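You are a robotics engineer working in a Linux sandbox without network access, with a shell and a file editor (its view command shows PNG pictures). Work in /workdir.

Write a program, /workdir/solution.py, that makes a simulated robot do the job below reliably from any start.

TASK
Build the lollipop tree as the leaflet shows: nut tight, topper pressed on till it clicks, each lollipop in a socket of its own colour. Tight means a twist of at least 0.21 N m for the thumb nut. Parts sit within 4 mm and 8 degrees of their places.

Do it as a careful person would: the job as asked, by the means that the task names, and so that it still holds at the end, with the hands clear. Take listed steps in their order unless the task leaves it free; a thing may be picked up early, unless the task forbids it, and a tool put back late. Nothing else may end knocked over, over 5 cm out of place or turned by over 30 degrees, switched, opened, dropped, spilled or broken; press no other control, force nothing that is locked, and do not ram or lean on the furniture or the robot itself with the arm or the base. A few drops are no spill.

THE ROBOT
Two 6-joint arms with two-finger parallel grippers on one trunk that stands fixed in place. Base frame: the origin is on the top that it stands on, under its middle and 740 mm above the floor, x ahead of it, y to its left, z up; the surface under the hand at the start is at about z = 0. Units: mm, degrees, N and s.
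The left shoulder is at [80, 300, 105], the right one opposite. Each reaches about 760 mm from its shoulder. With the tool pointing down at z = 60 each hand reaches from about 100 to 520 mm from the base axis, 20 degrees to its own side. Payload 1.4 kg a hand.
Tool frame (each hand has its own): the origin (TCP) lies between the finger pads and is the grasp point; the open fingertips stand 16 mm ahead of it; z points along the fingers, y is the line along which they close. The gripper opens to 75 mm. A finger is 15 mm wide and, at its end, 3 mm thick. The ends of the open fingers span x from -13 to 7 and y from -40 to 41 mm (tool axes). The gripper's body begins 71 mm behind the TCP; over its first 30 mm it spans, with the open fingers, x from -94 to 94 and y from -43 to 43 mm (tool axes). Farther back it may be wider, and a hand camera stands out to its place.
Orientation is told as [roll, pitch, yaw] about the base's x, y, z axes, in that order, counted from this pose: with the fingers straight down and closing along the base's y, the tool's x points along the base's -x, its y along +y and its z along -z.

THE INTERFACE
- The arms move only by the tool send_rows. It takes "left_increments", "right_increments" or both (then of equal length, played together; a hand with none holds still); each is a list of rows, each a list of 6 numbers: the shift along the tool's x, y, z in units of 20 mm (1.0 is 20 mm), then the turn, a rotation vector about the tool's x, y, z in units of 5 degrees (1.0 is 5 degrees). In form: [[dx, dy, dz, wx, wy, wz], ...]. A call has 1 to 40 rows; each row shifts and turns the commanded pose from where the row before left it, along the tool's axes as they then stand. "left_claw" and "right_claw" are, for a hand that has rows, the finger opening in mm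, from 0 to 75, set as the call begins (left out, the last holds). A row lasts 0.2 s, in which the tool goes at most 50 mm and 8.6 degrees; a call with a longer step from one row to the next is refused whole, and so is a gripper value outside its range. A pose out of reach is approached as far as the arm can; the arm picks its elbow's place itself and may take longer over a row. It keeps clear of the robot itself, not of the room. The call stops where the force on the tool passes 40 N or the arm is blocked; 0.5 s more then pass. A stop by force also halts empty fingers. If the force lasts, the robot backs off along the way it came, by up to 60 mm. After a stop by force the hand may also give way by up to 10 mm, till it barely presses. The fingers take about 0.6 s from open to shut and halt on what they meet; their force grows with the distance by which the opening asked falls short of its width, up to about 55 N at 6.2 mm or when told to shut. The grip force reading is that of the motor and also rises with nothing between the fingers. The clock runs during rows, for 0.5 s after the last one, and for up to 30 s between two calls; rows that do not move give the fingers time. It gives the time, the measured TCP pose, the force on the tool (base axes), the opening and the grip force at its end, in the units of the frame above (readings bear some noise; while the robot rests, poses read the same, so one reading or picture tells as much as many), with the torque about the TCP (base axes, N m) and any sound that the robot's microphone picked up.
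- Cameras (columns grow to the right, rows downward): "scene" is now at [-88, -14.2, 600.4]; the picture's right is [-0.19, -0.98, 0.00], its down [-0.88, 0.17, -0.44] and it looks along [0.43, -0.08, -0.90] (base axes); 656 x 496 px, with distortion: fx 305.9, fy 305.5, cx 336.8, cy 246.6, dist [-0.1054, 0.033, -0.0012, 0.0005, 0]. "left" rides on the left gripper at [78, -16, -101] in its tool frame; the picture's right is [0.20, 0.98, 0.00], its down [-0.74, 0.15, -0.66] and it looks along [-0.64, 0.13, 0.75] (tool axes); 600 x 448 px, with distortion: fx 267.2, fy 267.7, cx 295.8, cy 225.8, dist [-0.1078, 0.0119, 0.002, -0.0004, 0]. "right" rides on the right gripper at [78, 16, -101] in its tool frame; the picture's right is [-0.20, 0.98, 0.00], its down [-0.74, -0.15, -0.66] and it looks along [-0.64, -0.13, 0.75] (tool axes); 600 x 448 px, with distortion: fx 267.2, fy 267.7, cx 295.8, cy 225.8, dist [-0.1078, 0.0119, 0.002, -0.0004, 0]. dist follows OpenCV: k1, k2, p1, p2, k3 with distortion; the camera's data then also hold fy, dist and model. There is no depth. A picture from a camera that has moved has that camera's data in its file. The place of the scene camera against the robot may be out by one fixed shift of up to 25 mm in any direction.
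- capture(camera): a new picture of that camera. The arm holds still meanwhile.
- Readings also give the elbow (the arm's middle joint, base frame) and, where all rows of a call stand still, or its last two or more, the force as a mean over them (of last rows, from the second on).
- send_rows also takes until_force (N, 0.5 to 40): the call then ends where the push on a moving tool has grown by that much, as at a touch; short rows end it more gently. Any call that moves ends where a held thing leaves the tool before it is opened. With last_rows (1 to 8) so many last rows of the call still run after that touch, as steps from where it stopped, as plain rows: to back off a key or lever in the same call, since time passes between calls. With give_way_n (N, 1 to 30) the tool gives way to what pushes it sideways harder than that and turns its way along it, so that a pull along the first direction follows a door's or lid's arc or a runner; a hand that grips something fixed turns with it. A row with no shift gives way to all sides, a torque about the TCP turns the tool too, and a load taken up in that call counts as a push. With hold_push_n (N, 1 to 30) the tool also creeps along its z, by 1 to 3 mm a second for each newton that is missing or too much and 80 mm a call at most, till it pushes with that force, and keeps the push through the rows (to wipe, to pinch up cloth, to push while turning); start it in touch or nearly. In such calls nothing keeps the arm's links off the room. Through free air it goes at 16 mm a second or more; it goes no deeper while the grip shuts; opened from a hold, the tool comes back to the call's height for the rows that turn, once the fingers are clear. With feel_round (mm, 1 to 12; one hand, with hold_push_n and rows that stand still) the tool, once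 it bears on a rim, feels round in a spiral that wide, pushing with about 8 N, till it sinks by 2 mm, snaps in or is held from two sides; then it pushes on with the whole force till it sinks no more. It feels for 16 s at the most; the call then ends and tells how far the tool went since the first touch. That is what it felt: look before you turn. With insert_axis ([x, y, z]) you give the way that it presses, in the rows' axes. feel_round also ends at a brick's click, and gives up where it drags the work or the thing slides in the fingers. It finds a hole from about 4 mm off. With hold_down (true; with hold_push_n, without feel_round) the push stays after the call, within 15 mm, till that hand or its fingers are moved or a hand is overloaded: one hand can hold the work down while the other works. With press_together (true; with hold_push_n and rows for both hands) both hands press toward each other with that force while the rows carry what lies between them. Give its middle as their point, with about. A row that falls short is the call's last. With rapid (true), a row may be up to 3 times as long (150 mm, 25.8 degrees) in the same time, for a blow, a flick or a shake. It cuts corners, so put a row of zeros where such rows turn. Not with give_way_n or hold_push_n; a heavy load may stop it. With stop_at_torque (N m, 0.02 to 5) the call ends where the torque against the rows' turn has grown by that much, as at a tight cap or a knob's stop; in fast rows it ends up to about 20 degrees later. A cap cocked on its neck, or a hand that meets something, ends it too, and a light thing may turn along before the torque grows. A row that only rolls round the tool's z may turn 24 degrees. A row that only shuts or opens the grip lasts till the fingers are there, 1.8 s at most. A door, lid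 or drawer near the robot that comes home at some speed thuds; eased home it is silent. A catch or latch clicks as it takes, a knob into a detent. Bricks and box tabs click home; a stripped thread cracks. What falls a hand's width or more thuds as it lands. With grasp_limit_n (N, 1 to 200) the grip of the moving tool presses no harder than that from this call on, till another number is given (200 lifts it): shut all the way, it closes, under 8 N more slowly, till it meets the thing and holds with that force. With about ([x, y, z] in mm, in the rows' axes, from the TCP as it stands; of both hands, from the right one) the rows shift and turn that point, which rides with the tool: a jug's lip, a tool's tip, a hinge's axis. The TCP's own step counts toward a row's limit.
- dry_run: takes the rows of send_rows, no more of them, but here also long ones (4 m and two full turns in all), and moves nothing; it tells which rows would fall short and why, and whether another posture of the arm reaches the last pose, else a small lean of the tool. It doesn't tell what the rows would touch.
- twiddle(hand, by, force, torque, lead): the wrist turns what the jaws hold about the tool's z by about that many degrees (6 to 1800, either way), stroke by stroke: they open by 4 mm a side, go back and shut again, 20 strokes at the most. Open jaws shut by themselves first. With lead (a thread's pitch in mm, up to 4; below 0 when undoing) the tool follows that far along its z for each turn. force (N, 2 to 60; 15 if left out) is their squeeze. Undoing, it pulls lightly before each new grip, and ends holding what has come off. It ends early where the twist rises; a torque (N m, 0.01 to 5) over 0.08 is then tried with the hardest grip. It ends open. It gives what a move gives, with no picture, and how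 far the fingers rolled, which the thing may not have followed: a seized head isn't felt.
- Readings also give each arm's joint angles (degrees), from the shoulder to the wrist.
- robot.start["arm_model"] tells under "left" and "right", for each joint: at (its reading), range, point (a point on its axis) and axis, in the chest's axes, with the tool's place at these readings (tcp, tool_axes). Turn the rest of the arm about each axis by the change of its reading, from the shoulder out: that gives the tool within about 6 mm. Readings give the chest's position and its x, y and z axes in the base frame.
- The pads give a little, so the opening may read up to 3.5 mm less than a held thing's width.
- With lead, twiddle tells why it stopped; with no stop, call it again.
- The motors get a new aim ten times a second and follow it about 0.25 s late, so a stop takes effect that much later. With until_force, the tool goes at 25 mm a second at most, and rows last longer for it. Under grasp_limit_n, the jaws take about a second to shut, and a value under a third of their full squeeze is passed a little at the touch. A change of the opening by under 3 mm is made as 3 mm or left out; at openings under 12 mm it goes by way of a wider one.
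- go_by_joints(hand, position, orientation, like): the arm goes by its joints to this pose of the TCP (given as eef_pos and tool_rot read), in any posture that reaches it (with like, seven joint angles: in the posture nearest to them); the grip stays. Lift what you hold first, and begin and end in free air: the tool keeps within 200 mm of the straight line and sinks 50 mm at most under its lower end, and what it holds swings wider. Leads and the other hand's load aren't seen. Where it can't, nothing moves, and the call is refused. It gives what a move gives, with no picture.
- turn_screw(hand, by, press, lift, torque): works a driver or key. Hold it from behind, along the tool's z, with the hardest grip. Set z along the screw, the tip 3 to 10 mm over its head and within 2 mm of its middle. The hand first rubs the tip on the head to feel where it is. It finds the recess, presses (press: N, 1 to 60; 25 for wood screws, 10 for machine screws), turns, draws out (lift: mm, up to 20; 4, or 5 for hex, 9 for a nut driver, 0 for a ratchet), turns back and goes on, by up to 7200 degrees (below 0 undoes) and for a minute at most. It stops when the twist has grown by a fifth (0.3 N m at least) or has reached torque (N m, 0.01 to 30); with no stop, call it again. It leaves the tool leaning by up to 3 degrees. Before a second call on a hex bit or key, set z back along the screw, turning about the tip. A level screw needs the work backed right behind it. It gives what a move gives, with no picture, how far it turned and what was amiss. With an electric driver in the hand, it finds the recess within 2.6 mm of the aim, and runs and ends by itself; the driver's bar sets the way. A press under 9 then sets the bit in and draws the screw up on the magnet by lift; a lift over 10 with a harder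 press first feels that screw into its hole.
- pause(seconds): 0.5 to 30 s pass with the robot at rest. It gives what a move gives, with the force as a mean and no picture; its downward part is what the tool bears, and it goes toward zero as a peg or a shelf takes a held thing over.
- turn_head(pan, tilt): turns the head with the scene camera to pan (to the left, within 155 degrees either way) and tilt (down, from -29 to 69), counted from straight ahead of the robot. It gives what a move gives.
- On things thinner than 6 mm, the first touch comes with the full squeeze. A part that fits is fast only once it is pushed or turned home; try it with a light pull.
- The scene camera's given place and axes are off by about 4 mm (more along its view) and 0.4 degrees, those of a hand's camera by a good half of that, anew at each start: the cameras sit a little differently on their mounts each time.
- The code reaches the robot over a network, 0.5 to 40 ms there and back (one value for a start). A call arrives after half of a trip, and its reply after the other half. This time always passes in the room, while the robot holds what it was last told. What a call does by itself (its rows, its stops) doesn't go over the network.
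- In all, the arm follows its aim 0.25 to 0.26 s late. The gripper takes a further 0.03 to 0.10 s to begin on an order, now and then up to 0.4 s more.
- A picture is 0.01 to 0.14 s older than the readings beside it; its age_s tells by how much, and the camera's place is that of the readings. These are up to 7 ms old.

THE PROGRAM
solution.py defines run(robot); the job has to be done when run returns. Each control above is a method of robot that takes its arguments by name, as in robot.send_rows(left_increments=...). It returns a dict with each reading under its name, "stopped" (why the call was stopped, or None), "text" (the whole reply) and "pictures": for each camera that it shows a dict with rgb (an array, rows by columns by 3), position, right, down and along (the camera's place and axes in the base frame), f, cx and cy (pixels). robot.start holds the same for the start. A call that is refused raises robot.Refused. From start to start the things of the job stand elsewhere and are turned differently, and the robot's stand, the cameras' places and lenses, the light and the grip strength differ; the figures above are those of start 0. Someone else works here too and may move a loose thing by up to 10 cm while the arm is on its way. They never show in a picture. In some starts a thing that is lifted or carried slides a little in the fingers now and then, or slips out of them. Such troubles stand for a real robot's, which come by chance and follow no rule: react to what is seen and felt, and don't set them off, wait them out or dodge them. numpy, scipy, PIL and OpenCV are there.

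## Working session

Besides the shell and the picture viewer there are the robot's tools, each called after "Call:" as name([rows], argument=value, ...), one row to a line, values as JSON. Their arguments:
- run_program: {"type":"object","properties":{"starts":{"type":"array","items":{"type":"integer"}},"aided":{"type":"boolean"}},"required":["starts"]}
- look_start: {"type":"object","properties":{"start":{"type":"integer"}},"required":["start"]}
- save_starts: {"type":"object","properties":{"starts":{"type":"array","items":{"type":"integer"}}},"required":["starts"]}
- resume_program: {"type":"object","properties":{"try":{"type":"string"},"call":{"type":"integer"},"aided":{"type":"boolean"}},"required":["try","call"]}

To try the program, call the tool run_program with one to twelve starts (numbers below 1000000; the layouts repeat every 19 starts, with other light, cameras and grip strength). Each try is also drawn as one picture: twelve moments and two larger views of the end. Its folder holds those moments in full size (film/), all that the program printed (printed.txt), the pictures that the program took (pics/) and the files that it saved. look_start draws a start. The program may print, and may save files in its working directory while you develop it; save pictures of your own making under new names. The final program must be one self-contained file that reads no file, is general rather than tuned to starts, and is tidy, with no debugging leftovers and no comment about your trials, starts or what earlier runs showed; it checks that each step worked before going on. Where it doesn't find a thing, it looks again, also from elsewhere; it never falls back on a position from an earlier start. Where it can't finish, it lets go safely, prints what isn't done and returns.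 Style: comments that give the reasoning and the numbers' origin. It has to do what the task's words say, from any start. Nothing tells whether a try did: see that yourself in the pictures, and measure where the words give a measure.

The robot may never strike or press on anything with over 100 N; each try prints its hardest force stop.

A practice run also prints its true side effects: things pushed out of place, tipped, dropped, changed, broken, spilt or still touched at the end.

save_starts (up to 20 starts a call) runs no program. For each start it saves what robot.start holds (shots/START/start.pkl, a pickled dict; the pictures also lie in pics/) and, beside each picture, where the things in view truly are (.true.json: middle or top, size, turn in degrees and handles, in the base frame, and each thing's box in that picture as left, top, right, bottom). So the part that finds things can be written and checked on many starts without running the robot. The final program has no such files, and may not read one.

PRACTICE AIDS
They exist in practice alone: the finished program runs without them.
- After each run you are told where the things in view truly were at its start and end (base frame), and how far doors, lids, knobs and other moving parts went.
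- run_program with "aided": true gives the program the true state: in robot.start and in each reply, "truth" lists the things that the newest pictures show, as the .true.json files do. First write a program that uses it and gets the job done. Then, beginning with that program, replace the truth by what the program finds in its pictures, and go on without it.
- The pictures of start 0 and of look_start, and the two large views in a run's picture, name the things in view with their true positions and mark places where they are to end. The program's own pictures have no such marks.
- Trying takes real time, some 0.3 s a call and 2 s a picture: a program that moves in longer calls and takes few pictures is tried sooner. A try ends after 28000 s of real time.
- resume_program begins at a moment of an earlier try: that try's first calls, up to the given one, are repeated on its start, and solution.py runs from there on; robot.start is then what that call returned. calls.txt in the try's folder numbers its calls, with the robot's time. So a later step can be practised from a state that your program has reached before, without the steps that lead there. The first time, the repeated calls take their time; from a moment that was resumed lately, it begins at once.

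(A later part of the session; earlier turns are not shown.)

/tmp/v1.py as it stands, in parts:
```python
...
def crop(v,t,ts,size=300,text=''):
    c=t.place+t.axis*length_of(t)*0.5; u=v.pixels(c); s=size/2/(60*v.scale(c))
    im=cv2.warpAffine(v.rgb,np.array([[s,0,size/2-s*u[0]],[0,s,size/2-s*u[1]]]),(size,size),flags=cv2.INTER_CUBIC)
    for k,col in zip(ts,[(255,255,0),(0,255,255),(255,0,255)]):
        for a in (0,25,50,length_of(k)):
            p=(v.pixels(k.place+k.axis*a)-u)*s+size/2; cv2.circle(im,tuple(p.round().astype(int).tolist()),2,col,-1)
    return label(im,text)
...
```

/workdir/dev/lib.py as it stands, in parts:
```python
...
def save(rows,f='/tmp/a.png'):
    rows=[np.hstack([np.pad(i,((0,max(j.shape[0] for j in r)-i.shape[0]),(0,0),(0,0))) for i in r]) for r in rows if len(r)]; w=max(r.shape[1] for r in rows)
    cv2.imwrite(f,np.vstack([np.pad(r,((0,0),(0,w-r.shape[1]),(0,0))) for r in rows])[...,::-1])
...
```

Call:
run_program(starts=[52,53,54,55,59,60,61,68,70,75,82,190])

```text
start 52: the program ran to its end; ended at 2176 s after 1188 calls; force stops 0; side effects: none; picture: runs/077_start52/film.png
truly, at the start (base frame, mm): short sleeve middle [199.0, -92.0, 11.0], turned -46.0 degrees; long sleeve middle [420.0, -243.0, 23.0], turned -91.0 degrees; large tier middle [302.0, 40.0, 15.0], turned -90.0 degrees; small tier middle [182.0, -371.0, 15.0], turned 98.0 degrees; red lollipop middle [448.0, 49.0, 9.0], turned -87.0 degrees; yellow lollipop middle [291.0, -660.0, 8.0], turned -103.0 degrees; red lollipop middle [125.0, -519.0, 9.0], turned 99.0 degrees; yellow lollipop middle [172.0, 230.0, 9.0], turned -112.0 degrees; red lollipop middle [139.0, -622.0, 9.0], turned -15.0 degrees; yellow lollipop middle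 [445.0, -169.0, 9.0], turned -65.0 degrees; red lollipop middle [500.0, 252.0, 9.0], turned 48.0 degrees; yellow lollipop middle [108.0, 38.0, 9.0], turned -171.0 degrees; green lollipop middle [349.0, -314.0, 9.0], turned 114.0 degrees; purple lollipop middle [107.0, -108.0, 9.0], turned -117.0 degrees; orange lollipop middle [409.0, -665.0, 8.0], turned -147.0 degrees; green lollipop middle [441.0, 111.0, 9.0], turned 128.0 degrees
truly, at the end (base frame, mm): large tier middle [312.0, -175.0, 59.0], turned -93.0 degrees; small tier middle [311.0, -175.0, 120.0], turned 87.0 degrees; red lollipop middle [226.0, -170.0, 94.0], turned -16.0 degrees; yellow lollipop middle [375.0, -117.0, 94.0], turned -88.0 degrees; red lollipop middle [307.0, -260.0, 94.0], turned 129.0 degrees; yellow lollipop middle [254.0, -112.0, 94.0], turned 70.0 degrees; red lollipop middle [397.0, -179.0, 94.0], turned 42.0 degrees; yellow lollipop middle [369.0, -238.0, 94.0], turned 147.0 degrees; red lollipop middle [316.0, -90.0, 94.0], turned 35.0 degrees; yellow lollipop middle [248.0, -232.0, 94.0], turned 32.0 degrees; green lollipop middle [308.0, -230.0, 155.0], turned 43.0 degrees; purple lollipop middle [357.0, -205.0, 155.0], turned 99.0 degrees; orange lollipop middle [361.0, -150.0, 155.0], turned 115.0 degrees; green lollipop middle [315.0, -120.0, 155.0], turned 39.0 degrees; purple lollipop middle [265.0, -144.0, 155.0], turned 126.0 degrees; orange lollipop middle [262.0, -199.0, 155.0], turned 52.0 degrees
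The tree is built.

start 53: the program ran to its end; ended at 2219 s after 1287 calls; force stops 0; side effects: none; picture: runs/077_start53/film.png
truly, at the start (base frame, mm): short sleeve middle [165.0, 99.0, 11.0], turned -73.0 degrees; long sleeve middle [486.0, 220.0, 23.0], turned -73.0 degrees; large tier middle [302.0, 219.0, 15.0], turned -78.0 degrees; small tier middle [232.0, -144.0, 15.0], turned -38.0 degrees; red lollipop middle [247.0, 387.0, 8.0], turned -134.0 degrees; yellow lollipop middle [457.0, -411.0, 9.0], turned -58.0 degrees; yellow lollipop middle [188.0, 386.0, 8.0], turned 81.0 degrees; red lollipop middle [483.0, -207.0, 9.0], turned 74.0 degrees; yellow lollipop middle [339.0, -472.0, 9.0], turned -139.0 degrees; red lollipop middle [512.0, 302.0, 9.0], turned -136.0 degrees; yellow lollipop middle [289.0, 483.0, 51.0], turned 75.0 degrees; green lollipop middle [412.0, -190.0, 9.0], turned -36.0 degrees; purple lollipop middle [480.0, 470.0, 9.0], turned 165.0 degrees; orange lollipop middle [203.0, -314.0, 8.0], turned -24.0 degrees; green lollipop middle [458.0, 508.0, 8.0], turned -13.0 degrees; purple lollipop middle [526.0, -308.0, 9.0], turned -14.0 degrees
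truly, at the end (base frame, mm): large tier middle [312.0, 25.0, 59.0], turned 90.0 degrees; small tier middle [312.0, 25.0, 120.0], turned -90.0 degrees; red lollipop middle [227.0, 24.0, 94.0], turned 26.0 degrees; yellow lollipop middle [252.0, 85.0, 94.0], turned 159.0 degrees; red lollipop middle [313.0, -61.0, 94.0], turned 143.0 degrees; yellow lollipop middle [252.0, -36.0, 94.0], turned 67.0 degrees; red lollipop middle [312.0, 110.0, 94.0], turned 121.0 degrees; yellow lollipop middle [373.0, -36.0, 94.0], turned 122.0 degrees; red lollipop middle [397.0, 25.0, 94.0], turned 36.0 degrees; yellow lollipop middle [372.0, 85.0, 94.0], turned -74.0 degrees; green lollipop middle [312.0, -30.0, 155.0], turned 91.0 degrees; purple lollipop middle [264.0, 52.0, 155.0], turned 29.0 degrees; orange lollipop middle [360.0, 53.0, 155.0], turned 161.0 degrees; green lollipop middle [310.0, 80.0, 155.0], turned 176.0 degrees; purple lollipop middle [360.0, -2.0, 155.0], turned 141.0 degrees; orange lollipop middle [264.0, -3.0, 155.0], turned 166.0 degrees
The tree is built.

start 54: the program ran to its end; ended at 2122 s after 1192 calls; force stops 0; side effects: none; picture: runs/077_start54/film.png
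truly, at the start (base frame, mm): short sleeve middle [104.0, -21.0, 11.0], turned 68.0 degrees; long sleeve middle [516.0, 321.0, 23.0], turned -75.0 degrees; large tier middle [308.0, 114.0, 15.0], turned -89.0 degrees; small tier middle [207.0, -295.0, 15.0], turned 89.0 degrees; red lollipop middle [338.0, 238.0, 8.0], turned 72.0 degrees; yellow lollipop middle [505.0, -357.0, 9.0], turned 134.0 degrees; red lollipop middle [400.0, -554.0, 9.0], turned 107.0 degrees; yellow lollipop middle [215.0, 292.0, 9.0], turned -5.0 degrees; red lollipop middle [465.0, -128.0, 9.0], turned 41.0 degrees; yellow lollipop middle [284.0, -188.0, 9.0], turned -35.0 degrees; red lollipop middle [143.0, 87.0, 9.0], turned -173.0 degrees; yellow lollipop middle [367.0, 391.0, 9.0], turned 76.0 degrees; green lollipop middle [565.0, -440.0, 9.0], turned -85.0 degrees; purple lollipop middle [483.0, 234.0, 9.0], turned 92.0 degrees; orange lollipop middle [123.0, -141.0, 9.0], turned 177.0 degrees; green lollipop middle [444.0, 174.0, 9.0], turned 129.0 degrees
truly, at the end (base frame, mm): large tier middle [312.0, -75.0, 59.0], turned 89.0 degrees; small tier middle [312.0, -75.0, 120.0], turned 89.0 degrees; red lollipop middle [397.0, -77.0, 94.0], turned 24.0 degrees; yellow lollipop middle [253.0, -14.0, 94.0], turned 111.0 degrees; red lollipop middle [310.0, -160.0, 94.0], turned 71.0 degrees; yellow lollipop middle [371.0, -136.0, 94.0], turned -1.0 degrees; red lollipop middle [314.0, 10.0, 94.0], turned 83.0 degrees; yellow lollipop middle [374.0, -16.0, 94.0], turned 106.0 degrees; red lollipop middle [227.0, -74.0, 94.0], turned -26.0 degrees; yellow lollipop middle [250.0, -134.0, 94.0], turned 31.0 degrees; green lollipop middle [313.0, -20.0, 155.0], turned 110.0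 degrees; purple lollipop middle [264.0, -46.0, 155.0], turned 55.0 degrees; orange lollipop middle [263.0, -102.0, 155.0], turned -173.0 degrees; green lollipop middle [310.0, -130.0, 155.0], turned 84.0 degrees; purple lollipop middle [359.0, -104.0, 155.0], turned 136.0 degrees; orange lollipop middle [360.0, -48.0, 155.0], turned 142.0 degrees
Trying again: a straight move leaves the arm's reach.
The tree is built.

start 55: the program ran to its end; ended at 2451 s after 1342 calls; force stops 0; side effects: none; picture: runs/077_start55/film.png
truly, at the start (base frame, mm): short sleeve middle [446.0, 247.0, 11.0], turned -78.0 degrees; long sleeve middle [460.0, 448.0, 23.0], turned -34.0 degrees; large tier middle [337.0, 445.0, 15.0], turned -87.0 degrees; small tier middle [302.0, 13.0, 15.0], turned 165.0 degrees; red lollipop middle [536.0, 557.0, 9.0], turned -54.0 degrees; yellow lollipop middle [558.0, -99.0, 9.0], turned 123.0 degrees; red lollipop middle [452.0, -25.0, 9.0], turned 86.0 degrees; yellow lollipop middle [540.0, 638.0, 9.0], turned -90.0 degrees; red lollipop middle [454.0, -74.0, 9.0], turned 40.0 degrees; yellow lollipop middle [490.0, 82.0, 9.0], turned -21.0 degrees; red lollipop middle [456.0, 336.0, 9.0], turned -179.0 degrees; yellow lollipop middle [177.0, 272.0, 9.0], turned -154.0 degrees; green lollipop middle [424.0, -274.0, 9.0], turned 52.0 degrees; purple lollipop middle [188.0, 678.0, 9.0], turned 84.0 degrees; orange lollipop middle [418.0, 108.0, 9.0], turned 92.0 degrees; green lollipop middle [99.0, 434.0, 9.0], turned -129.0 degrees
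truly, at the end (base frame, mm): large tier middle [310.0, 239.0, 59.0], turned 72.0 degrees; small tier middle [310.0, 240.0, 120.0], turned 72.0 degrees; red lollipop middle [284.0, 158.0, 94.0], turned 88.0 degrees; yellow lollipop middle [349.0, 164.0, 94.0], turned 157.0 degrees; red lollipop middle [391.0, 213.0, 94.0], turned 136.0 degrees; yellow lollipop middle [234.0, 200.0, 94.0], turned 112.0 degrees; red lollipop middle [229.0, 266.0, 94.0], turned 156.0 degrees; yellow lollipop middle [271.0, 315.0, 94.0], turned 127.0 degrees; red lollipop middle [336.0, 320.0, 94.0], turned 63.0 degrees; yellow lollipop middle [386.0, 278.0, 94.0], turned 26.0 degrees; green lollipop middle [292.0, 187.0, 155.0], turned 59.0 degrees; purple lollipop middle [273.0, 281.0, 155.0], turned 128.0 degrees; orange lollipop middle [364.0, 251.0, 155.0], turned 100.0 degrees; green lollipop middle [327.0, 292.0, 155.0], turned 118.0 degrees; purple lollipop middle [346.0, 198.0, 155.0], turned 62.0 degrees; orange lollipop middle [256.0, 228.0, 155.0], turned 179.0 degrees
Trying again: the arm met something on its way.
Trying again: the green lollipop slipped out of the fingers.
Trying again: the purple lollipop doesn't go into its place.
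The tree is built.

start 59: the program ran to its end; ended at 2200 s after 1237 calls; force stops 0; side effects: none; picture: runs/077_start59/film.png
truly, at the start (base frame, mm): short sleeve middle [425.0, 16.0, 11.0], turned 164.0 degrees; long sleeve middle [223.0, 279.0, 23.0], turned -40.0 degrees; large tier middle [348.0, 337.0, 15.0], turned -89.0 degrees; small tier middle [157.0, 93.0, 15.0], turned 105.0 degrees; red lollipop middle [264.0, 606.0, 9.0], turned -57.0 degrees; yellow lollipop middle [298.0, -390.0, 9.0], turned 141.0 degrees; red lollipop middle [532.0, -162.0, 9.0], turned 33.0 degrees; yellow lollipop middle [549.0, 505.0, 9.0], turned -5.0 degrees; red lollipop middle [274.0, -299.0, 9.0], turned 94.0 degrees; yellow lollipop middle [279.0, -121.0, 9.0], turned 89.0 degrees; red lollipop middle [187.0, 353.0, 8.0], turned 159.0 degrees; yellow lollipop middle [136.0, 416.0, 9.0], turned -153.0 degrees; green lollipop middle [280.0, -41.0, 9.0], turned -38.0 degrees; purple lollipop middle [555.0, 448.0, 9.0], turned -77.0 degrees; orange lollipop middle [410.0, -129.0, 9.0], turned 41.0 degrees; green lollipop middle [501.0, 599.0, 9.0], turned -114.0 degrees
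truly, at the end (base frame, mm): large tier middle [312.0, 125.0, 59.0], turned 89.0 degrees; small tier middle [312.0, 126.0, 120.0], turned -92.0 degrees; red lollipop middle [397.0, 124.0, 94.0], turned 34.0 degrees; yellow lollipop middle [253.0, 187.0, 94.0], turned 159.0 degrees; red lollipop middle [311.0, 40.0, 94.0], turned 171.0 degrees; yellow lollipop middle [251.0, 66.0, 94.0], turned 51.0 degrees; red lollipop middle [227.0, 127.0, 94.0], turned 162.0 degrees; yellow lollipop middle [371.0, 64.0, 94.0], turned 145.0 degrees; red lollipop middle [314.0, 210.0, 94.0], turned -171.0 degrees; yellow lollipop middle [373.0, 185.0, 94.0], turned 60.0 degrees; green lollipop middle [314.0, 181.0, 155.0], turned 81.0 degrees; purple lollipop middle [358.0, 96.0, 155.0], turned 88.0 degrees; orange lollipop middle [263.0, 100.0, 155.0], turned 134.0 degrees; green lollipop middle [310.0, 71.0, 155.0], turned 78.0 degrees; purple lollipop middle [265.0, 154.0, 155.0], turned 148.0 degrees; orange lollipop middle [360.0, 151.0, 155.0], turned 174.0 degrees
The tree is built.

start 60: the program ran to its end; ended at 2207 s after 1276 calls; force stops 0; side effects: none; picture: runs/077_start60/film.png
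truly, at the start (base frame, mm): short sleeve middle [441.0, 7.0, 11.0], turned 8.0 degrees; long sleeve middle [417.0, 288.0, 23.0], turned -114.0 degrees; large tier middle [292.0, 247.0, 15.0], turned -87.0 degrees; small tier middle [357.0, -130.0, 15.0], turned -166.0 degrees; red lollipop middle [482.0, 401.0, 9.0], turned -67.0 degrees; yellow lollipop middle [162.0, -224.0, 9.0], turned -96.0 degrees; red lollipop middle [215.0, -324.0, 8.0], turned -9.0 degrees; yellow lollipop middle [91.0, 151.0, 9.0], turned 30.0 degrees; red lollipop middle [135.0, -73.0, 9.0], turned -138.0 degrees; yellow lollipop middle [296.0, -261.0, 8.0], turned -101.0 degrees; red lollipop middle [407.0, 520.0, 9.0], turned -78.0 degrees; yellow lollipop middle [448.0, 170.0, 9.0], turned 91.0 degrees; green lollipop middle [236.0, -233.0, 8.0], turned 96.0 degrees; purple lollipop middle [228.0, 443.0, 8.0], turned 134.0 degrees; orange lollipop middle [491.0, -271.0, 9.0], turned 71.0 degrees; green lollipop middle [477.0, 258.0, 9.0], turned -12.0 degrees
truly, at the end (base frame, mm): long sleeve middle [312.0, 25.0, 82.0], turned 81.0 degrees; large tier middle [312.0, 25.0, 59.0], turned -90.0 degrees; small tier middle [312.0, 25.0, 120.0], turned -92.0 degrees; red lollipop middle [397.0, 25.0, 94.0], turned 21.0 degrees; yellow lollipop middle [373.0, -35.0, 94.0], turned 139.0 degrees; red lollipop middle [227.0, 25.0, 94.0], turned -173.0 degrees; yellow lollipop middle [252.0, 85.0, 94.0], turned 85.0 degrees; red lollipop middle [313.0, -60.0, 94.0], turned 143.0 degrees; yellow lollipop middle [252.0, -35.0, 94.0], turned 154.0 degrees; red lollipop middle [312.0, 110.0, 94.0], turned 65.0 degrees; yellow lollipop middle [372.0, 86.0, 94.0], turned 20.0 degrees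; green lollipop middle [314.0, 80.0, 155.0], turned 52.0 degrees; purple lollipop middle [266.0, 55.0, 155.0], turned -82.0 degrees; orange lollipop middle [361.0, 51.0, 155.0], turned 138.0 degrees; green lollipop middle [310.0, -30.0, 155.0], turned 42.0 degrees; purple lollipop middle [359.0, -4.0, 155.0], turned 150.0 degrees
The tree is built.

start 61: the program ran to its end; ended at 1995 s after 1157 calls; force stops 0; side effects: none; picture: runs/077_start61/film.png
truly, at the start (base frame, mm): short sleeve middle [194.0, -10.0, 11.0], turned -178.0 degrees; long sleeve middle [559.0, 236.0, 23.0], turned 157.0 degrees; large tier middle [312.0, 3.0, 15.0], turned 93.0 degrees; small tier middle [271.0, -388.0, 15.0], turned -88.0 degrees; red lollipop middle [412.0, 136.0, 9.0], turned -61.0 degrees; yellow lollipop middle [313.0, -633.0, 9.0], turned -106.0 degrees; red lollipop middle [449.0, -419.0, 9.0], turned 87.0 degrees; yellow lollipop middle [319.0, 346.0, 9.0], turned -70.0 degrees; red lollipop middle [465.0, -307.0, 9.0], turned -15.0 degrees; yellow lollipop middle [101.0, -511.0, 9.0], turned -89.0 degrees; red lollipop middle [497.0, 196.0, 9.0], turned -11.0 degrees; yellow lollipop middle [438.0, 280.0, 9.0], turned -174.0 degrees; green lollipop middle [350.0, -301.0, 9.0], turned 95.0 degrees; purple lollipop middle [541.0, 104.0, 9.0], turned -85.0 degrees; orange lollipop middle [368.0, -398.0, 9.0], turned -175.0 degrees; green lollipop middle [53.0, 132.0, 9.0], turned 56.0 degrees
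truly, at the end (base frame, mm): large tier middle [312.0, -175.0, 59.0], turned 90.0 degrees; small tier middle [312.0, -175.0, 120.0], turned 89.0 degrees; red lollipop middle [227.0, -175.0, 94.0], turned -5.0 degrees; yellow lollipop middle [252.0, -114.0, 94.0], turned 123.0 degrees; red lollipop middle [312.0, -90.0, 94.0], turned 74.0 degrees; yellow lollipop middle [373.0, -115.0, 94.0], turned 0.0 degrees; red lollipop middle [312.0, -260.0, 94.0], turned 138.0 degrees; yellow lollipop middle [372.0, -235.0, 94.0], turned 99.0 degrees; red lollipop middle [397.0, -175.0, 94.0], turned 13.0 degrees; yellow lollipop middle [252.0, -235.0, 94.0], turned 21.0 degrees; green lollipop middle [314.0, -121.0, 155.0], turned 104.0 degrees; purple lollipop middle [265.0, -147.0, 155.0], turned 7.0 degrees; orange lollipop middle [360.0, -148.0, 155.0], turned 80.0 degrees; green lollipop middle [311.0, -230.0, 155.0], turned 57.0 degrees; purple lollipop middle [359.0, -203.0, 155.0], turned 118.0 degrees; orange lollipop middle [264.0, -202.0, 155.0], turned 156.0 degrees
The tree is built.

start 68: the program ran to its end; ended at 2072 s after 1144 calls; force stops 0; side effects: none; picture: runs/077_start68/film.png
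truly, at the start (base frame, mm): short sleeve middle [390.0, -58.0, 11.0], turned 7.0 degrees; long sleeve middle [481.0, -52.0, 23.0], turned 132.0 degrees; large tier middle [258.0, 0.0, 15.0], turned 1.0 degrees; small tier middle [297.0, -347.0, 15.0], turned -87.0 degrees; red lollipop middle [514.0, 291.0, 9.0], turned 0.0 degrees; yellow lollipop middle [297.0, -656.0, 9.0], turned -85.0 degrees; red lollipop middle [345.0, -439.0, 9.0], turned 95.0 degrees; yellow lollipop middle [453.0, 68.0, 9.0], turned -86.0 degrees; red lollipop middle [492.0, -260.0, 13.0], turned -51.0 degrees; red lollipop middle [412.0, 148.0, 9.0], turned 24.0 degrees; yellow lollipop middle [220.0, 129.0, 9.0], turned -40.0 degrees; green lollipop middle [170.0, -153.0, 9.0], turned 179.0 degrees; purple lollipop middle [175.0, 200.0, 23.0], turned 129.0 degrees; orange lollipop middle [486.0, -612.0, 9.0], turned -147.0 degrees; green lollipop middle [602.0, 106.0, 9.0], turned -90.0 degrees; purple lollipop middle [166.0, -510.0, 9.0], turned -143.0 degrees
truly, at the end (base frame, mm): large tier middle [312.0, -175.0, 59.0], turned 90.0 degrees; small tier middle [312.0, -175.0, 120.0], turned 89.0 degrees; red lollipop middle [227.0, -174.0, 94.0], turned -13.0 degrees; yellow lollipop middle [372.0, -235.0, 94.0], turned 101.0 degrees; red lollipop middle [398.0, -175.0, 94.0], turned 49.0 degrees; yellow lollipop middle [373.0, -115.0, 94.0], turned 29.0 degrees; red lollipop middle [313.0, -90.0, 94.0], turned 102.0 degrees; yellow lollipop middle [253.0, -114.0, 94.0], turned 132.0 degrees; red lollipop middle [311.0, -260.0, 94.0], turned 115.0 degrees; yellow lollipop middle [252.0, -235.0, 94.0], turned 19.0 degrees; green lollipop middle [311.0, -230.0, 155.0],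 turned 68.0 degrees; purple lollipop middle [359.0, -203.0, 155.0], turned -19.0 degrees; orange lollipop middle [360.0, -148.0, 155.0], turned 79.0 degrees; green lollipop middle [313.0, -120.0, 155.0], turned 43.0 degrees; purple lollipop middle [265.0, -146.0, 155.0], turned 150.0 degrees; orange lollipop middle [264.0, -201.0, 155.0], turned 58.0 degrees
Trying again: a straight move leaves the arm's reach.
The tree is built.

start 70: the program ran to its end; ended at 2216 s after 1280 calls; force stops 0; side effects: none; picture: runs/077_start70/film.png
truly, at the start (base frame, mm): short sleeve middle [468.0, 395.0, 11.0], turned -61.0 degrees; long sleeve middle [446.0, 48.0, 23.0], turned 111.0 degrees; large tier middle [234.0, 330.0, 15.0], turned -65.0 degrees; small tier middle [229.0, -63.0, 15.0], turned -167.0 degrees; red lollipop middle [423.0, 453.0, 9.0], turned 101.0 degrees; yellow lollipop middle [424.0, -289.0, 9.0], turned -89.0 degrees; red lollipop middle [265.0, -329.0, 9.0], turned -16.0 degrees; yellow lollipop middle [324.0, 480.0, 51.0], turned -90.0 degrees; red lollipop middle [436.0, -208.0, 8.0], turned 2.0 degrees; yellow lollipop middle [377.0, -141.0, 8.0], turned 75.0 degrees; red lollipop middle [289.0, 645.0, 9.0], turned 54.0 degrees; yellow lollipop middle [158.0, 502.0, 8.0], turned 130.0 degrees; green lollipop middle [348.0, -64.0, 9.0], turned 174.0 degrees; purple lollipop middle [153.0, 583.0, 9.0], turned 140.0 degrees; orange lollipop middle [579.0, -100.0, 9.0], turned 130.0 degrees; green lollipop middle [469.0, 553.0, 9.0], turned -157.0 degrees
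truly, at the end (base frame, mm): large tier middle [312.0, 126.0, 59.0], turned 90.0 degrees; small tier middle [312.0, 126.0, 120.0], turned -91.0 degrees; red lollipop middle [311.0, 41.0, 94.0], turned 103.0 degrees; yellow lollipop middle [251.0, 66.0, 94.0], turned 125.0 degrees; red lollipop middle [226.0, 126.0, 94.0], turned -162.0 degrees; yellow lollipop middle [373.0, 185.0, 94.0], turned 140.0 degrees; red lollipop middle [397.0, 125.0, 94.0], turned 101.0 degrees; yellow lollipop middle [372.0, 65.0, 94.0], turned 107.0 degrees; red lollipop middle [312.0, 211.0, 94.0], turned 34.0 degrees; yellow lollipop middle [252.0, 187.0, 94.0], turned 120.0 degrees; green lollipop middle [311.0, 71.0, 155.0], turned 132.0 degrees; purple lollipop middle [359.0, 97.0, 155.0], turned 100.0 degrees; orange lollipop middle [264.0, 99.0, 155.0], turned 155.0 degrees; green lollipop middle [312.0, 181.0, 155.0], turned 69.0 degrees; purple lollipop middle [264.0, 154.0, 155.0], turned -144.0 degrees; orange lollipop middle [360.0, 153.0, 155.0], turned -167.0 degrees
The tree is built.

start 75: the program ran to its end; ended at 2097 s after 1188 calls; force stops 0; side effects: none; picture: runs/077_start75/film.png
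truly, at the start (base frame, mm): short sleeve middle [200.0, 148.0, 11.0], turned -70.0 degrees; long sleeve middle [466.0, 299.0, 23.0], turned -71.0 degrees; large tier middle [281.0, 334.0, 15.0], turned 79.0 degrees; small tier middle [292.0, -72.0, 15.0], turned 150.0 degrees; red lollipop middle [156.0, 645.0, 9.0], turned 104.0 degrees; yellow lollipop middle [412.0, -133.0, 9.0], turned -120.0 degrees; red lollipop middle [467.0, -47.0, 9.0], turned -96.0 degrees; yellow lollipop middle [465.0, 246.0, 9.0], turned -95.0 degrees; red lollipop middle [512.0, -212.0, 8.0], turned -103.0 degrees; yellow lollipop middle [122.0, 115.0, 9.0], turned 8.0 degrees; red lollipop middle [476.0, 514.0, 9.0], turned 96.0 degrees; yellow lollipop middle [454.0, 419.0, 9.0], turned -142.0 degrees; green lollipop middle [414.0, 15.0, 9.0], turned 108.0 degrees; purple lollipop middle [539.0, 427.0, 9.0], turned -178.0 degrees; orange lollipop middle [492.0, -108.0, 9.0], turned -71.0 degrees; green lollipop middle [156.0, 507.0, 9.0], turned -144.0 degrees
truly, at the end (base frame, mm): large tier middle [312.0, 125.0, 59.0], turned -91.0 degrees; small tier middle [312.0, 125.0, 120.0], turned 88.0 degrees; red lollipop middle [314.0, 210.0, 94.0], turned 45.0 degrees; yellow lollipop middle [253.0, 187.0, 94.0], turned 152.0 degrees; red lollipop middle [227.0, 127.0, 94.0], turned -168.0 degrees; yellow lollipop middle [250.0, 66.0, 94.0], turned 57.0 degrees; red lollipop middle [397.0, 123.0, 94.0], turned -23.0 degrees; yellow lollipop middle [373.0, 184.0, 94.0], turned 57.0 degrees; red lollipop middle [310.0, 40.0, 94.0], turned 57.0 degrees; yellow lollipop middle [370.0, 63.0, 94.0], turned 93.0 degrees; green lollipop middle [312.0, 71.0, 155.0], turned 53.0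 degrees; purple lollipop middle [359.0, 96.0, 155.0], turned 138.0 degrees; orange lollipop middle [361.0, 152.0, 155.0], turned 78.0 degrees; green lollipop middle [314.0, 181.0, 155.0], turned 114.0 degrees; purple lollipop middle [266.0, 155.0, 155.0], turned 171.0 degrees; orange lollipop middle [264.0, 99.0, 155.0], turned 170.0 degrees
The tree is built.

start 82: the program ran to its end; ended at 2111 s after 1206 calls; force stops 0; side effects: none; picture: runs/077_start82/film.png
truly, at the start (base frame, mm): short sleeve middle [560.0, 486.0, 11.0], turned -179.0 degrees; long sleeve middle [460.0, 394.0, 23.0], turned 104.0 degrees; large tier middle [285.0, 433.0, 15.0], turned -86.0 degrees; small tier middle [264.0, 41.0, 15.0], turned -70.0 degrees; red lollipop middle [96.0, 565.0, 9.0], turned -22.0 degrees; yellow lollipop middle [497.0, 86.0, 8.0], turned -27.0 degrees; red lollipop middle [115.0, -62.0, 9.0], turned -164.0 degrees; yellow lollipop middle [442.0, 464.0, 9.0], turned 133.0 degrees; red lollipop middle [475.0, -81.0, 9.0], turned -108.0 degrees; yellow lollipop middle [539.0, -158.0, 9.0], turned 93.0 degrees; red lollipop middle [512.0, 489.0, 9.0], turned 14.0 degrees; yellow lollipop middle [299.0, 623.0, 23.0], turned -47.0 degrees; green lollipop middle [435.0, 165.0, 9.0], turned -178.0 degrees; purple lollipop middle [443.0, 675.0, 8.0], turned 42.0 degrees; orange lollipop middle [254.0, -272.0, 9.0], turned 28.0 degrees; green lollipop middle [445.0, 293.0, 9.0], turned 116.0 degrees
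truly, at the end (base frame, mm): long sleeve middle [311.0, 225.0, 82.0], turned 65.0 degrees; large tier middle [312.0, 225.0, 59.0], turned 89.0 degrees; small tier middle [312.0, 225.0, 120.0], turned 89.0 degrees; red lollipop middle [313.0, 310.0, 94.0], turned 53.0 degrees; yellow lollipop middle [253.0, 286.0, 94.0], turned -167.0 degrees; red lollipop middle [397.0, 224.0, 94.0], turned 149.0 degrees; yellow lollipop middle [251.0, 166.0, 94.0], turned 63.0 degrees; red lollipop middle [227.0, 226.0, 94.0], turned -166.0 degrees; yellow lollipop middle [372.0, 164.0, 94.0], turned 172.0 degrees; red lollipop middle [311.0, 140.0, 94.0], turned 76.0 degrees; yellow lollipop middle [373.0, 285.0, 94.0], turned -119.0 degrees; green lollipop middle [312.0, 280.0, 155.0], turned 102.0 degrees; purple lollipop middle [359.0, 197.0, 155.0], turned 83.0 degrees; orange lollipop middle [264.0, 198.0, 155.0], turned -179.0 degrees; green lollipop middle [311.0, 170.0, 155.0], turned 121.0 degrees; purple lollipop middle [265.0, 254.0, 155.0], turned 175.0 degrees
The tree is built.

start 190: the program ran to its end; ended at 2060 s after 1163 calls; force stops 2, the hardest at 40 N; side effects: none; picture: runs/077_start190/film.png
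truly, at the start (base frame, mm): short sleeve middle [485.0, 202.0, 11.0], turned -13.0 degrees; long sleeve middle [312.0, 422.0, 23.0], turned -7.0 degrees; large tier middle [325.0, 115.0, 15.0], turned -89.0 degrees; small tier middle [324.0, -253.0, 15.0], turned 13.0 degrees; red lollipop middle [141.0, -32.0, 9.0], turned 76.0 degrees; yellow lollipop middle [273.0, -493.0, 9.0], turned 78.0 degrees; red lollipop middle [259.0, -555.0, 9.0], turned 91.0 degrees; yellow lollipop middle [348.0, 326.0, 51.0], turned 108.0 degrees; red lollipop middle [180.0, -387.0, 9.0], turned 151.0 degrees; yellow lollipop middle [453.0, -32.0, 9.0], turned -5.0 degrees; red lollipop middle [167.0, 216.0, 9.0], turned -56.0 degrees; yellow lollipop middle [495.0, 290.0, 9.0], turned 19.0 degrees; green lollipop middle [130.0, -134.0, 9.0], turned -158.0 degrees; purple lollipop middle [82.0, 62.0, 9.0], turned 15.0 degrees; orange lollipop middle [112.0, -498.0, 9.0], turned -120.0 degrees; green lollipop middle [424.0, 395.0, 9.0], turned -146.0 degrees
truly, at the end (base frame, mm): large tier middle [312.0, -75.0, 59.0], turned -91.0 degrees; small tier middle [312.0, -75.0, 120.0], turned 88.0 degrees; red lollipop middle [227.0, -74.0, 94.0], turned -26.0 degrees; yellow lollipop middle [374.0, -16.0, 94.0], turned 69.0 degrees; red lollipop middle [311.0, -161.0, 94.0], turned 140.0 degrees; yellow lollipop middle [253.0, -14.0, 94.0], turned 166.0 degrees; red lollipop middle [397.0, -77.0, 94.0], turned 147.0 degrees; yellow lollipop middle [372.0, -136.0, 94.0], turned 142.0 degrees; red lollipop middle [314.0, 10.0, 94.0], turned -1.0 degrees; yellow lollipop middle [251.0, -135.0, 94.0], turned -17.0 degrees; green lollipop middle [311.0, -130.0, 155.0], turned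 63.0 degrees; purple lollipop middle [265.0, -46.0, 155.0], turned 52.0 degrees; orange lollipop middle [263.0, -101.0, 155.0], turned -160.0 degrees; green lollipop middle [313.0, -20.0, 155.0], turned 57.0 degrees; purple lollipop middle [359.0, -104.0, 155.0], turned 144.0 degrees; orange lollipop middle [361.0, -49.0, 155.0], turned 132.0 degrees
The tree is built.
```

```bash
cd /workdir; cmp solution.py dev/old/final_077.py && echo same; ls runs | grep 077; ls runs/077_start55 runs/077_start55/film; cat dev/mont.py
```

```text
same
077_start190
077_start52
077_start53
077_start54
077_start55
077_start59
077_start60
077_start61
077_start68
077_start70
077_start75
077_start82
runs/077_start55:
calls.txt
film
film.png
pics
printed.txt
solution.py

runs/077_start55/film:
00_0s.png
01_73s.png
02_208s.png
03_324s.png
04_501s.png
05_782s.png
06_1057s.png
07_1171s.png
08_1607s.png
09_1880s.png
10_2198s.png
11_2451s.png
import sys
from PIL import Image, ImageDraw
def mont(files,out,cols=3,scale=1.0,crop=None):
    ims=[Image.open(f).convert('RGB') for f in files]
    if crop: ims=[i.crop(crop) for i in ims]
    ims=[i.resize((int(i.width*scale),int(i.height*scale)),Image.LANCZOS) for i in ims]
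    w=max(i.width for i in ims);h=max(i.height for i in ims)
    W=Image.new('RGB',(w*min(cols,len(ims)),h*((len(ims)+cols-1)//cols)))
    for j,im in enumerate(ims):
        ImageDraw.Draw(im).text((3,3),str(files[j]).split('/')[-1],fill=(0,255,255))
        W.paste(im,((j%cols)*w,(j//cols)*h))
    W.save(out)
if __name__=='__main__':
    mont(sys.argv[4:],sys.argv[1],int(sys.argv[2]),float(sys.argv[3]))
```

```bash
cd /workdir; python -c "
from PIL import Image
import glob
for d in sorted(glob.glob('runs/077_*')):
    print(d, Image.open(d+'/film.png').size, Image.open(sorted(glob.glob(d+'/film/*'))[-1]).size)
"; for d in runs/077_*; do echo "== $d"; grep -iE "nut|topper|click|slip|drop|built|not done" $d/printed.txt | head -12; done
```

```text
runs/077_start190 (1280, 1000) (640, 400)
runs/077_start52 (1280, 1000) (640, 400)
runs/077_start53 (1280, 1000) (640, 400)
runs/077_start54 (1280, 1000) (640, 400)
runs/077_start55 (1280, 1000) (640, 400)
runs/077_start59 (1280, 1000) (640, 400)
runs/077_start60 (1280, 1000) (640, 400)
runs/077_start61 (1280, 1000) (640, 400)
runs/077_start68 (1280, 1000) (640, 400)
runs/077_start70 (1280, 1000) (640, 400)
runs/077_start75 (1280, 1000) (640, 400)
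runs/077_start82 (1280, 1000) (640, 400)
== runs/077_start190
The tree is built.
== runs/077_start52
The tree is built.
== runs/077_start53
The tree is built.
== runs/077_start54
The tree is built.
== runs/077_start55
Trying again: the green lollipop slipped out of the fingers.
The tree is built.
== runs/077_start59
The tree is built.
== runs/077_start60
The tree is built.
== runs/077_start61
The tree is built.
== runs/077_start68
The tree is built.
== runs/077_start70
The tree is built.
== runs/077_start75
The tree is built.
== runs/077_start82
The tree is built.
```

View /workdir/runs/077_start55/film.png

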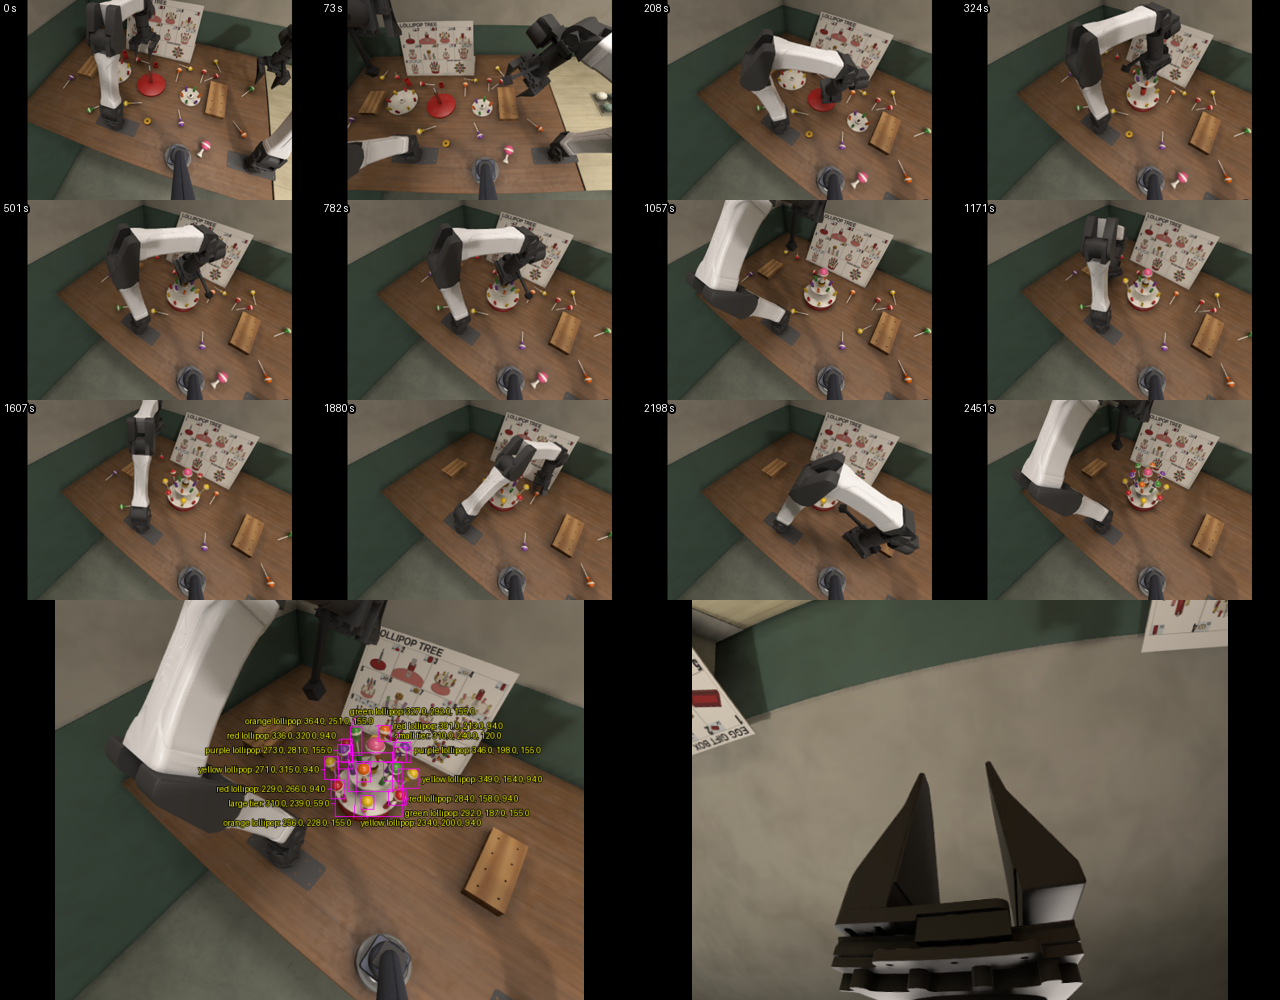

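```bash
cd /workdir; python -c "
from PIL import Image, ImageDraw
import glob
ds=sorted(glob.glob('runs/077_*'))
for k in range(2):
    W=Image.new('RGB',(640*3,400*2))
    for j,d in enumerate(ds[6*k:6*k+6]):
        im=Image.open(sorted(glob.glob(d+'/film/*'))[-1]).convert('RGB')
        ImageDraw.Draw(im).text((3,20),d,fill=(0,255,255))
        W.paste(im,((j%3)*640,(j//3)*400))
    W.save('dev/end077_%d.png'%k)
"; cat runs/077_start55/printed.txt; cat runs/077_start190/printed.txt
```

```text
Trying again: the arm met something on its way.
Trying again: the green lollipop slipped out of the fingers.
Trying again: the purple lollipop doesn't go into its place.
The tree is built.
The tree is built.
```

View /workdir/dev/end077_0.png

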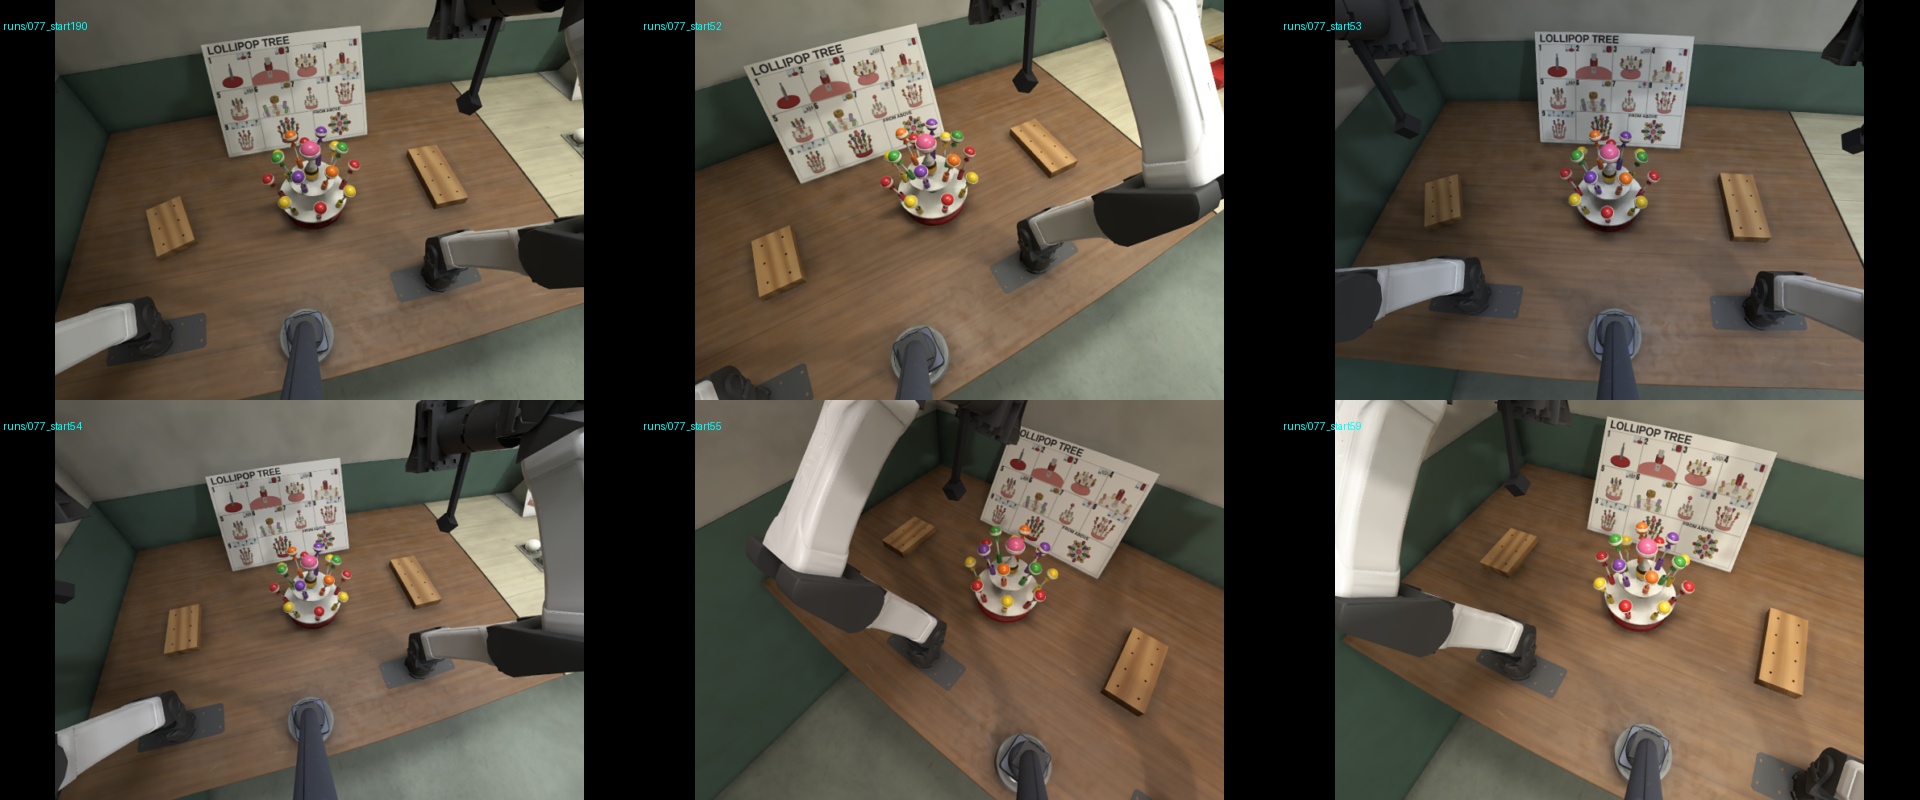

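View /workdir/dev/end077_1.png

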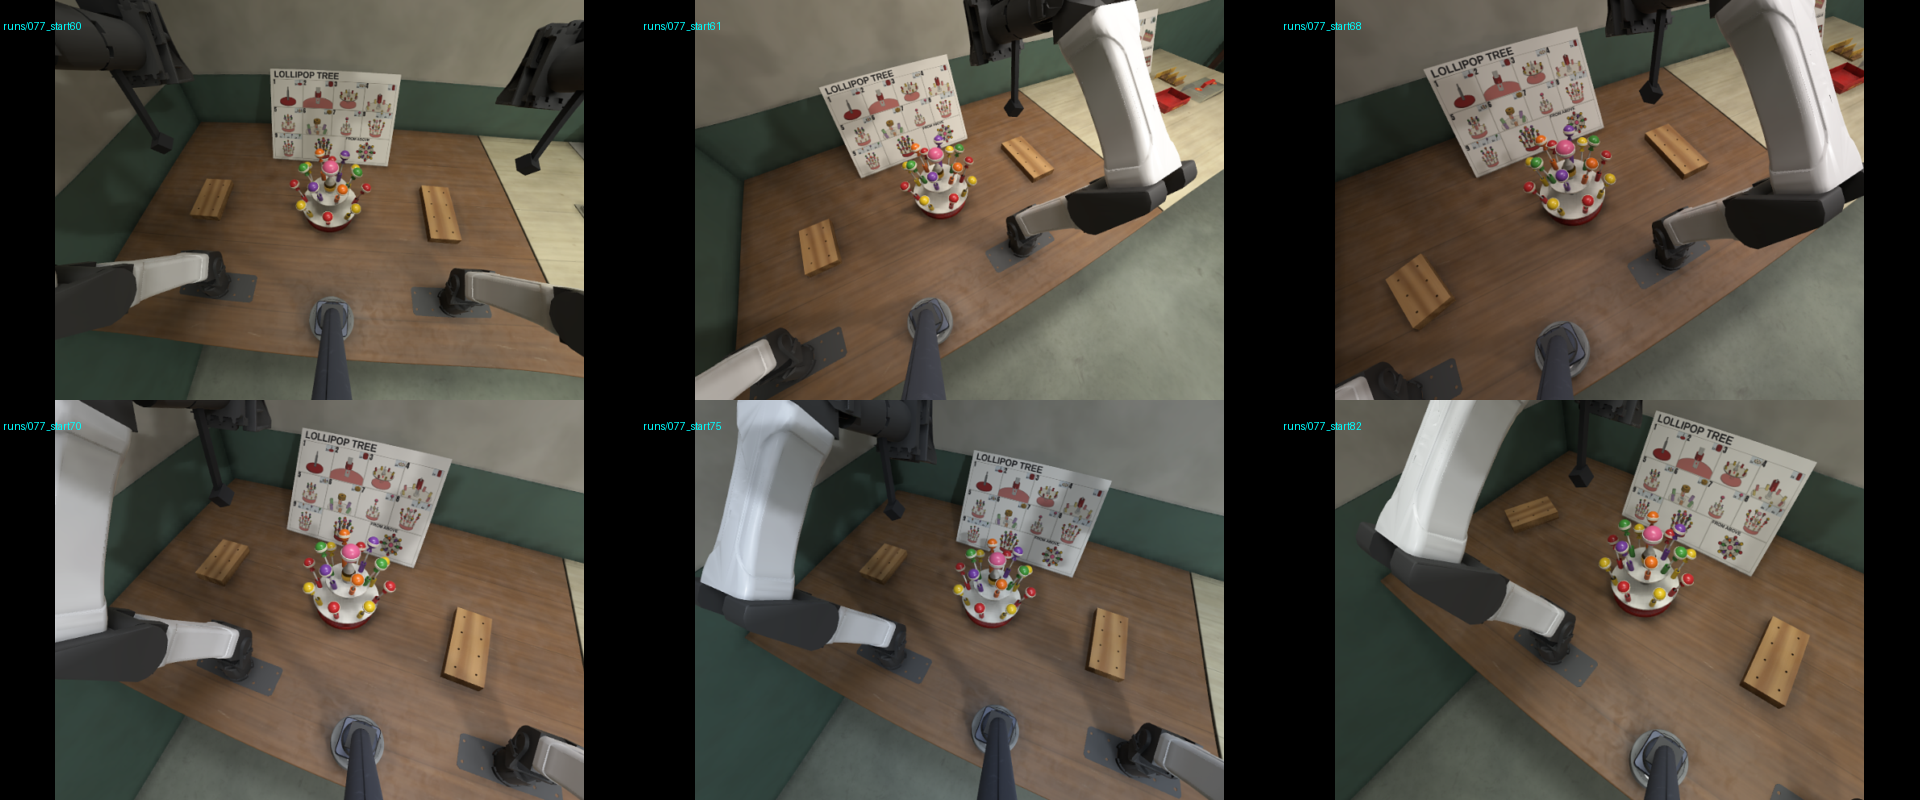

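```bash
cd /workdir; python -c "
from PIL import Image, ImageDraw
import glob
W=Image.new('RGB',(1500,750))
for j,(d,c) in enumerate((('runs/077_start60',(330,190)),('runs/077_start82',(368,165)))):
    im=Image.open(sorted(glob.glob(d+'/film/*'))[-1]).convert('RGB').crop((c[0]-62,c[1]-62,c[0]+63,c[1]+63)).resize((750,750),Image.LANCZOS)
    ImageDraw.Draw(im).text((3,3),d,fill=(0,255,255))
    W.paste(im,(j*750,0))
W.save('dev/end077_zoom.png')
"; head -5 runs/077_start55/calls.txt | cut -c1-260; for d in runs/077_*; do echo "== $d  click:$(grep -ci click $d/calls.txt) thud:$(grep -ci thud $d/calls.txt) crack:$(grep -ci crack $d/calls.txt) left:$(grep -ciE 'left the|slipp' $d/calls.txt)"; done; cat runs/077_start54/printed.txt runs/077_start68/printed.txt
```

```text
1 4.0 s send_rows
2 7.9 s send_rows
3 9.1 s turn_head
4 9.1 s capture
5 11.1 s turn_head
== runs/077_start190  click:0 thud:0 crack:0 left:0
== runs/077_start52  click:0 thud:0 crack:0 left:0
== runs/077_start53  click:0 thud:0 crack:0 left:0
== runs/077_start54  click:0 thud:0 crack:0 left:0
== runs/077_start55  click:0 thud:0 crack:0 left:0
== runs/077_start59  click:0 thud:0 crack:0 left:0
== runs/077_start60  click:0 thud:0 crack:0 left:0
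== runs/077_start61  click:0 thud:0 crack:0 left:0
== runs/077_start68  click:0 thud:0 crack:0 left:0
== runs/077_start70  click:0 thud:0 crack:0 left:0
== runs/077_start75  click:0 thud:0 crack:0 left:0
== runs/077_start82  click:0 thud:0 crack:0 left:0
Trying again: a straight move leaves the arm's reach.
The tree is built.
Trying again: a straight move leaves the arm's reach.
The tree is built.
```

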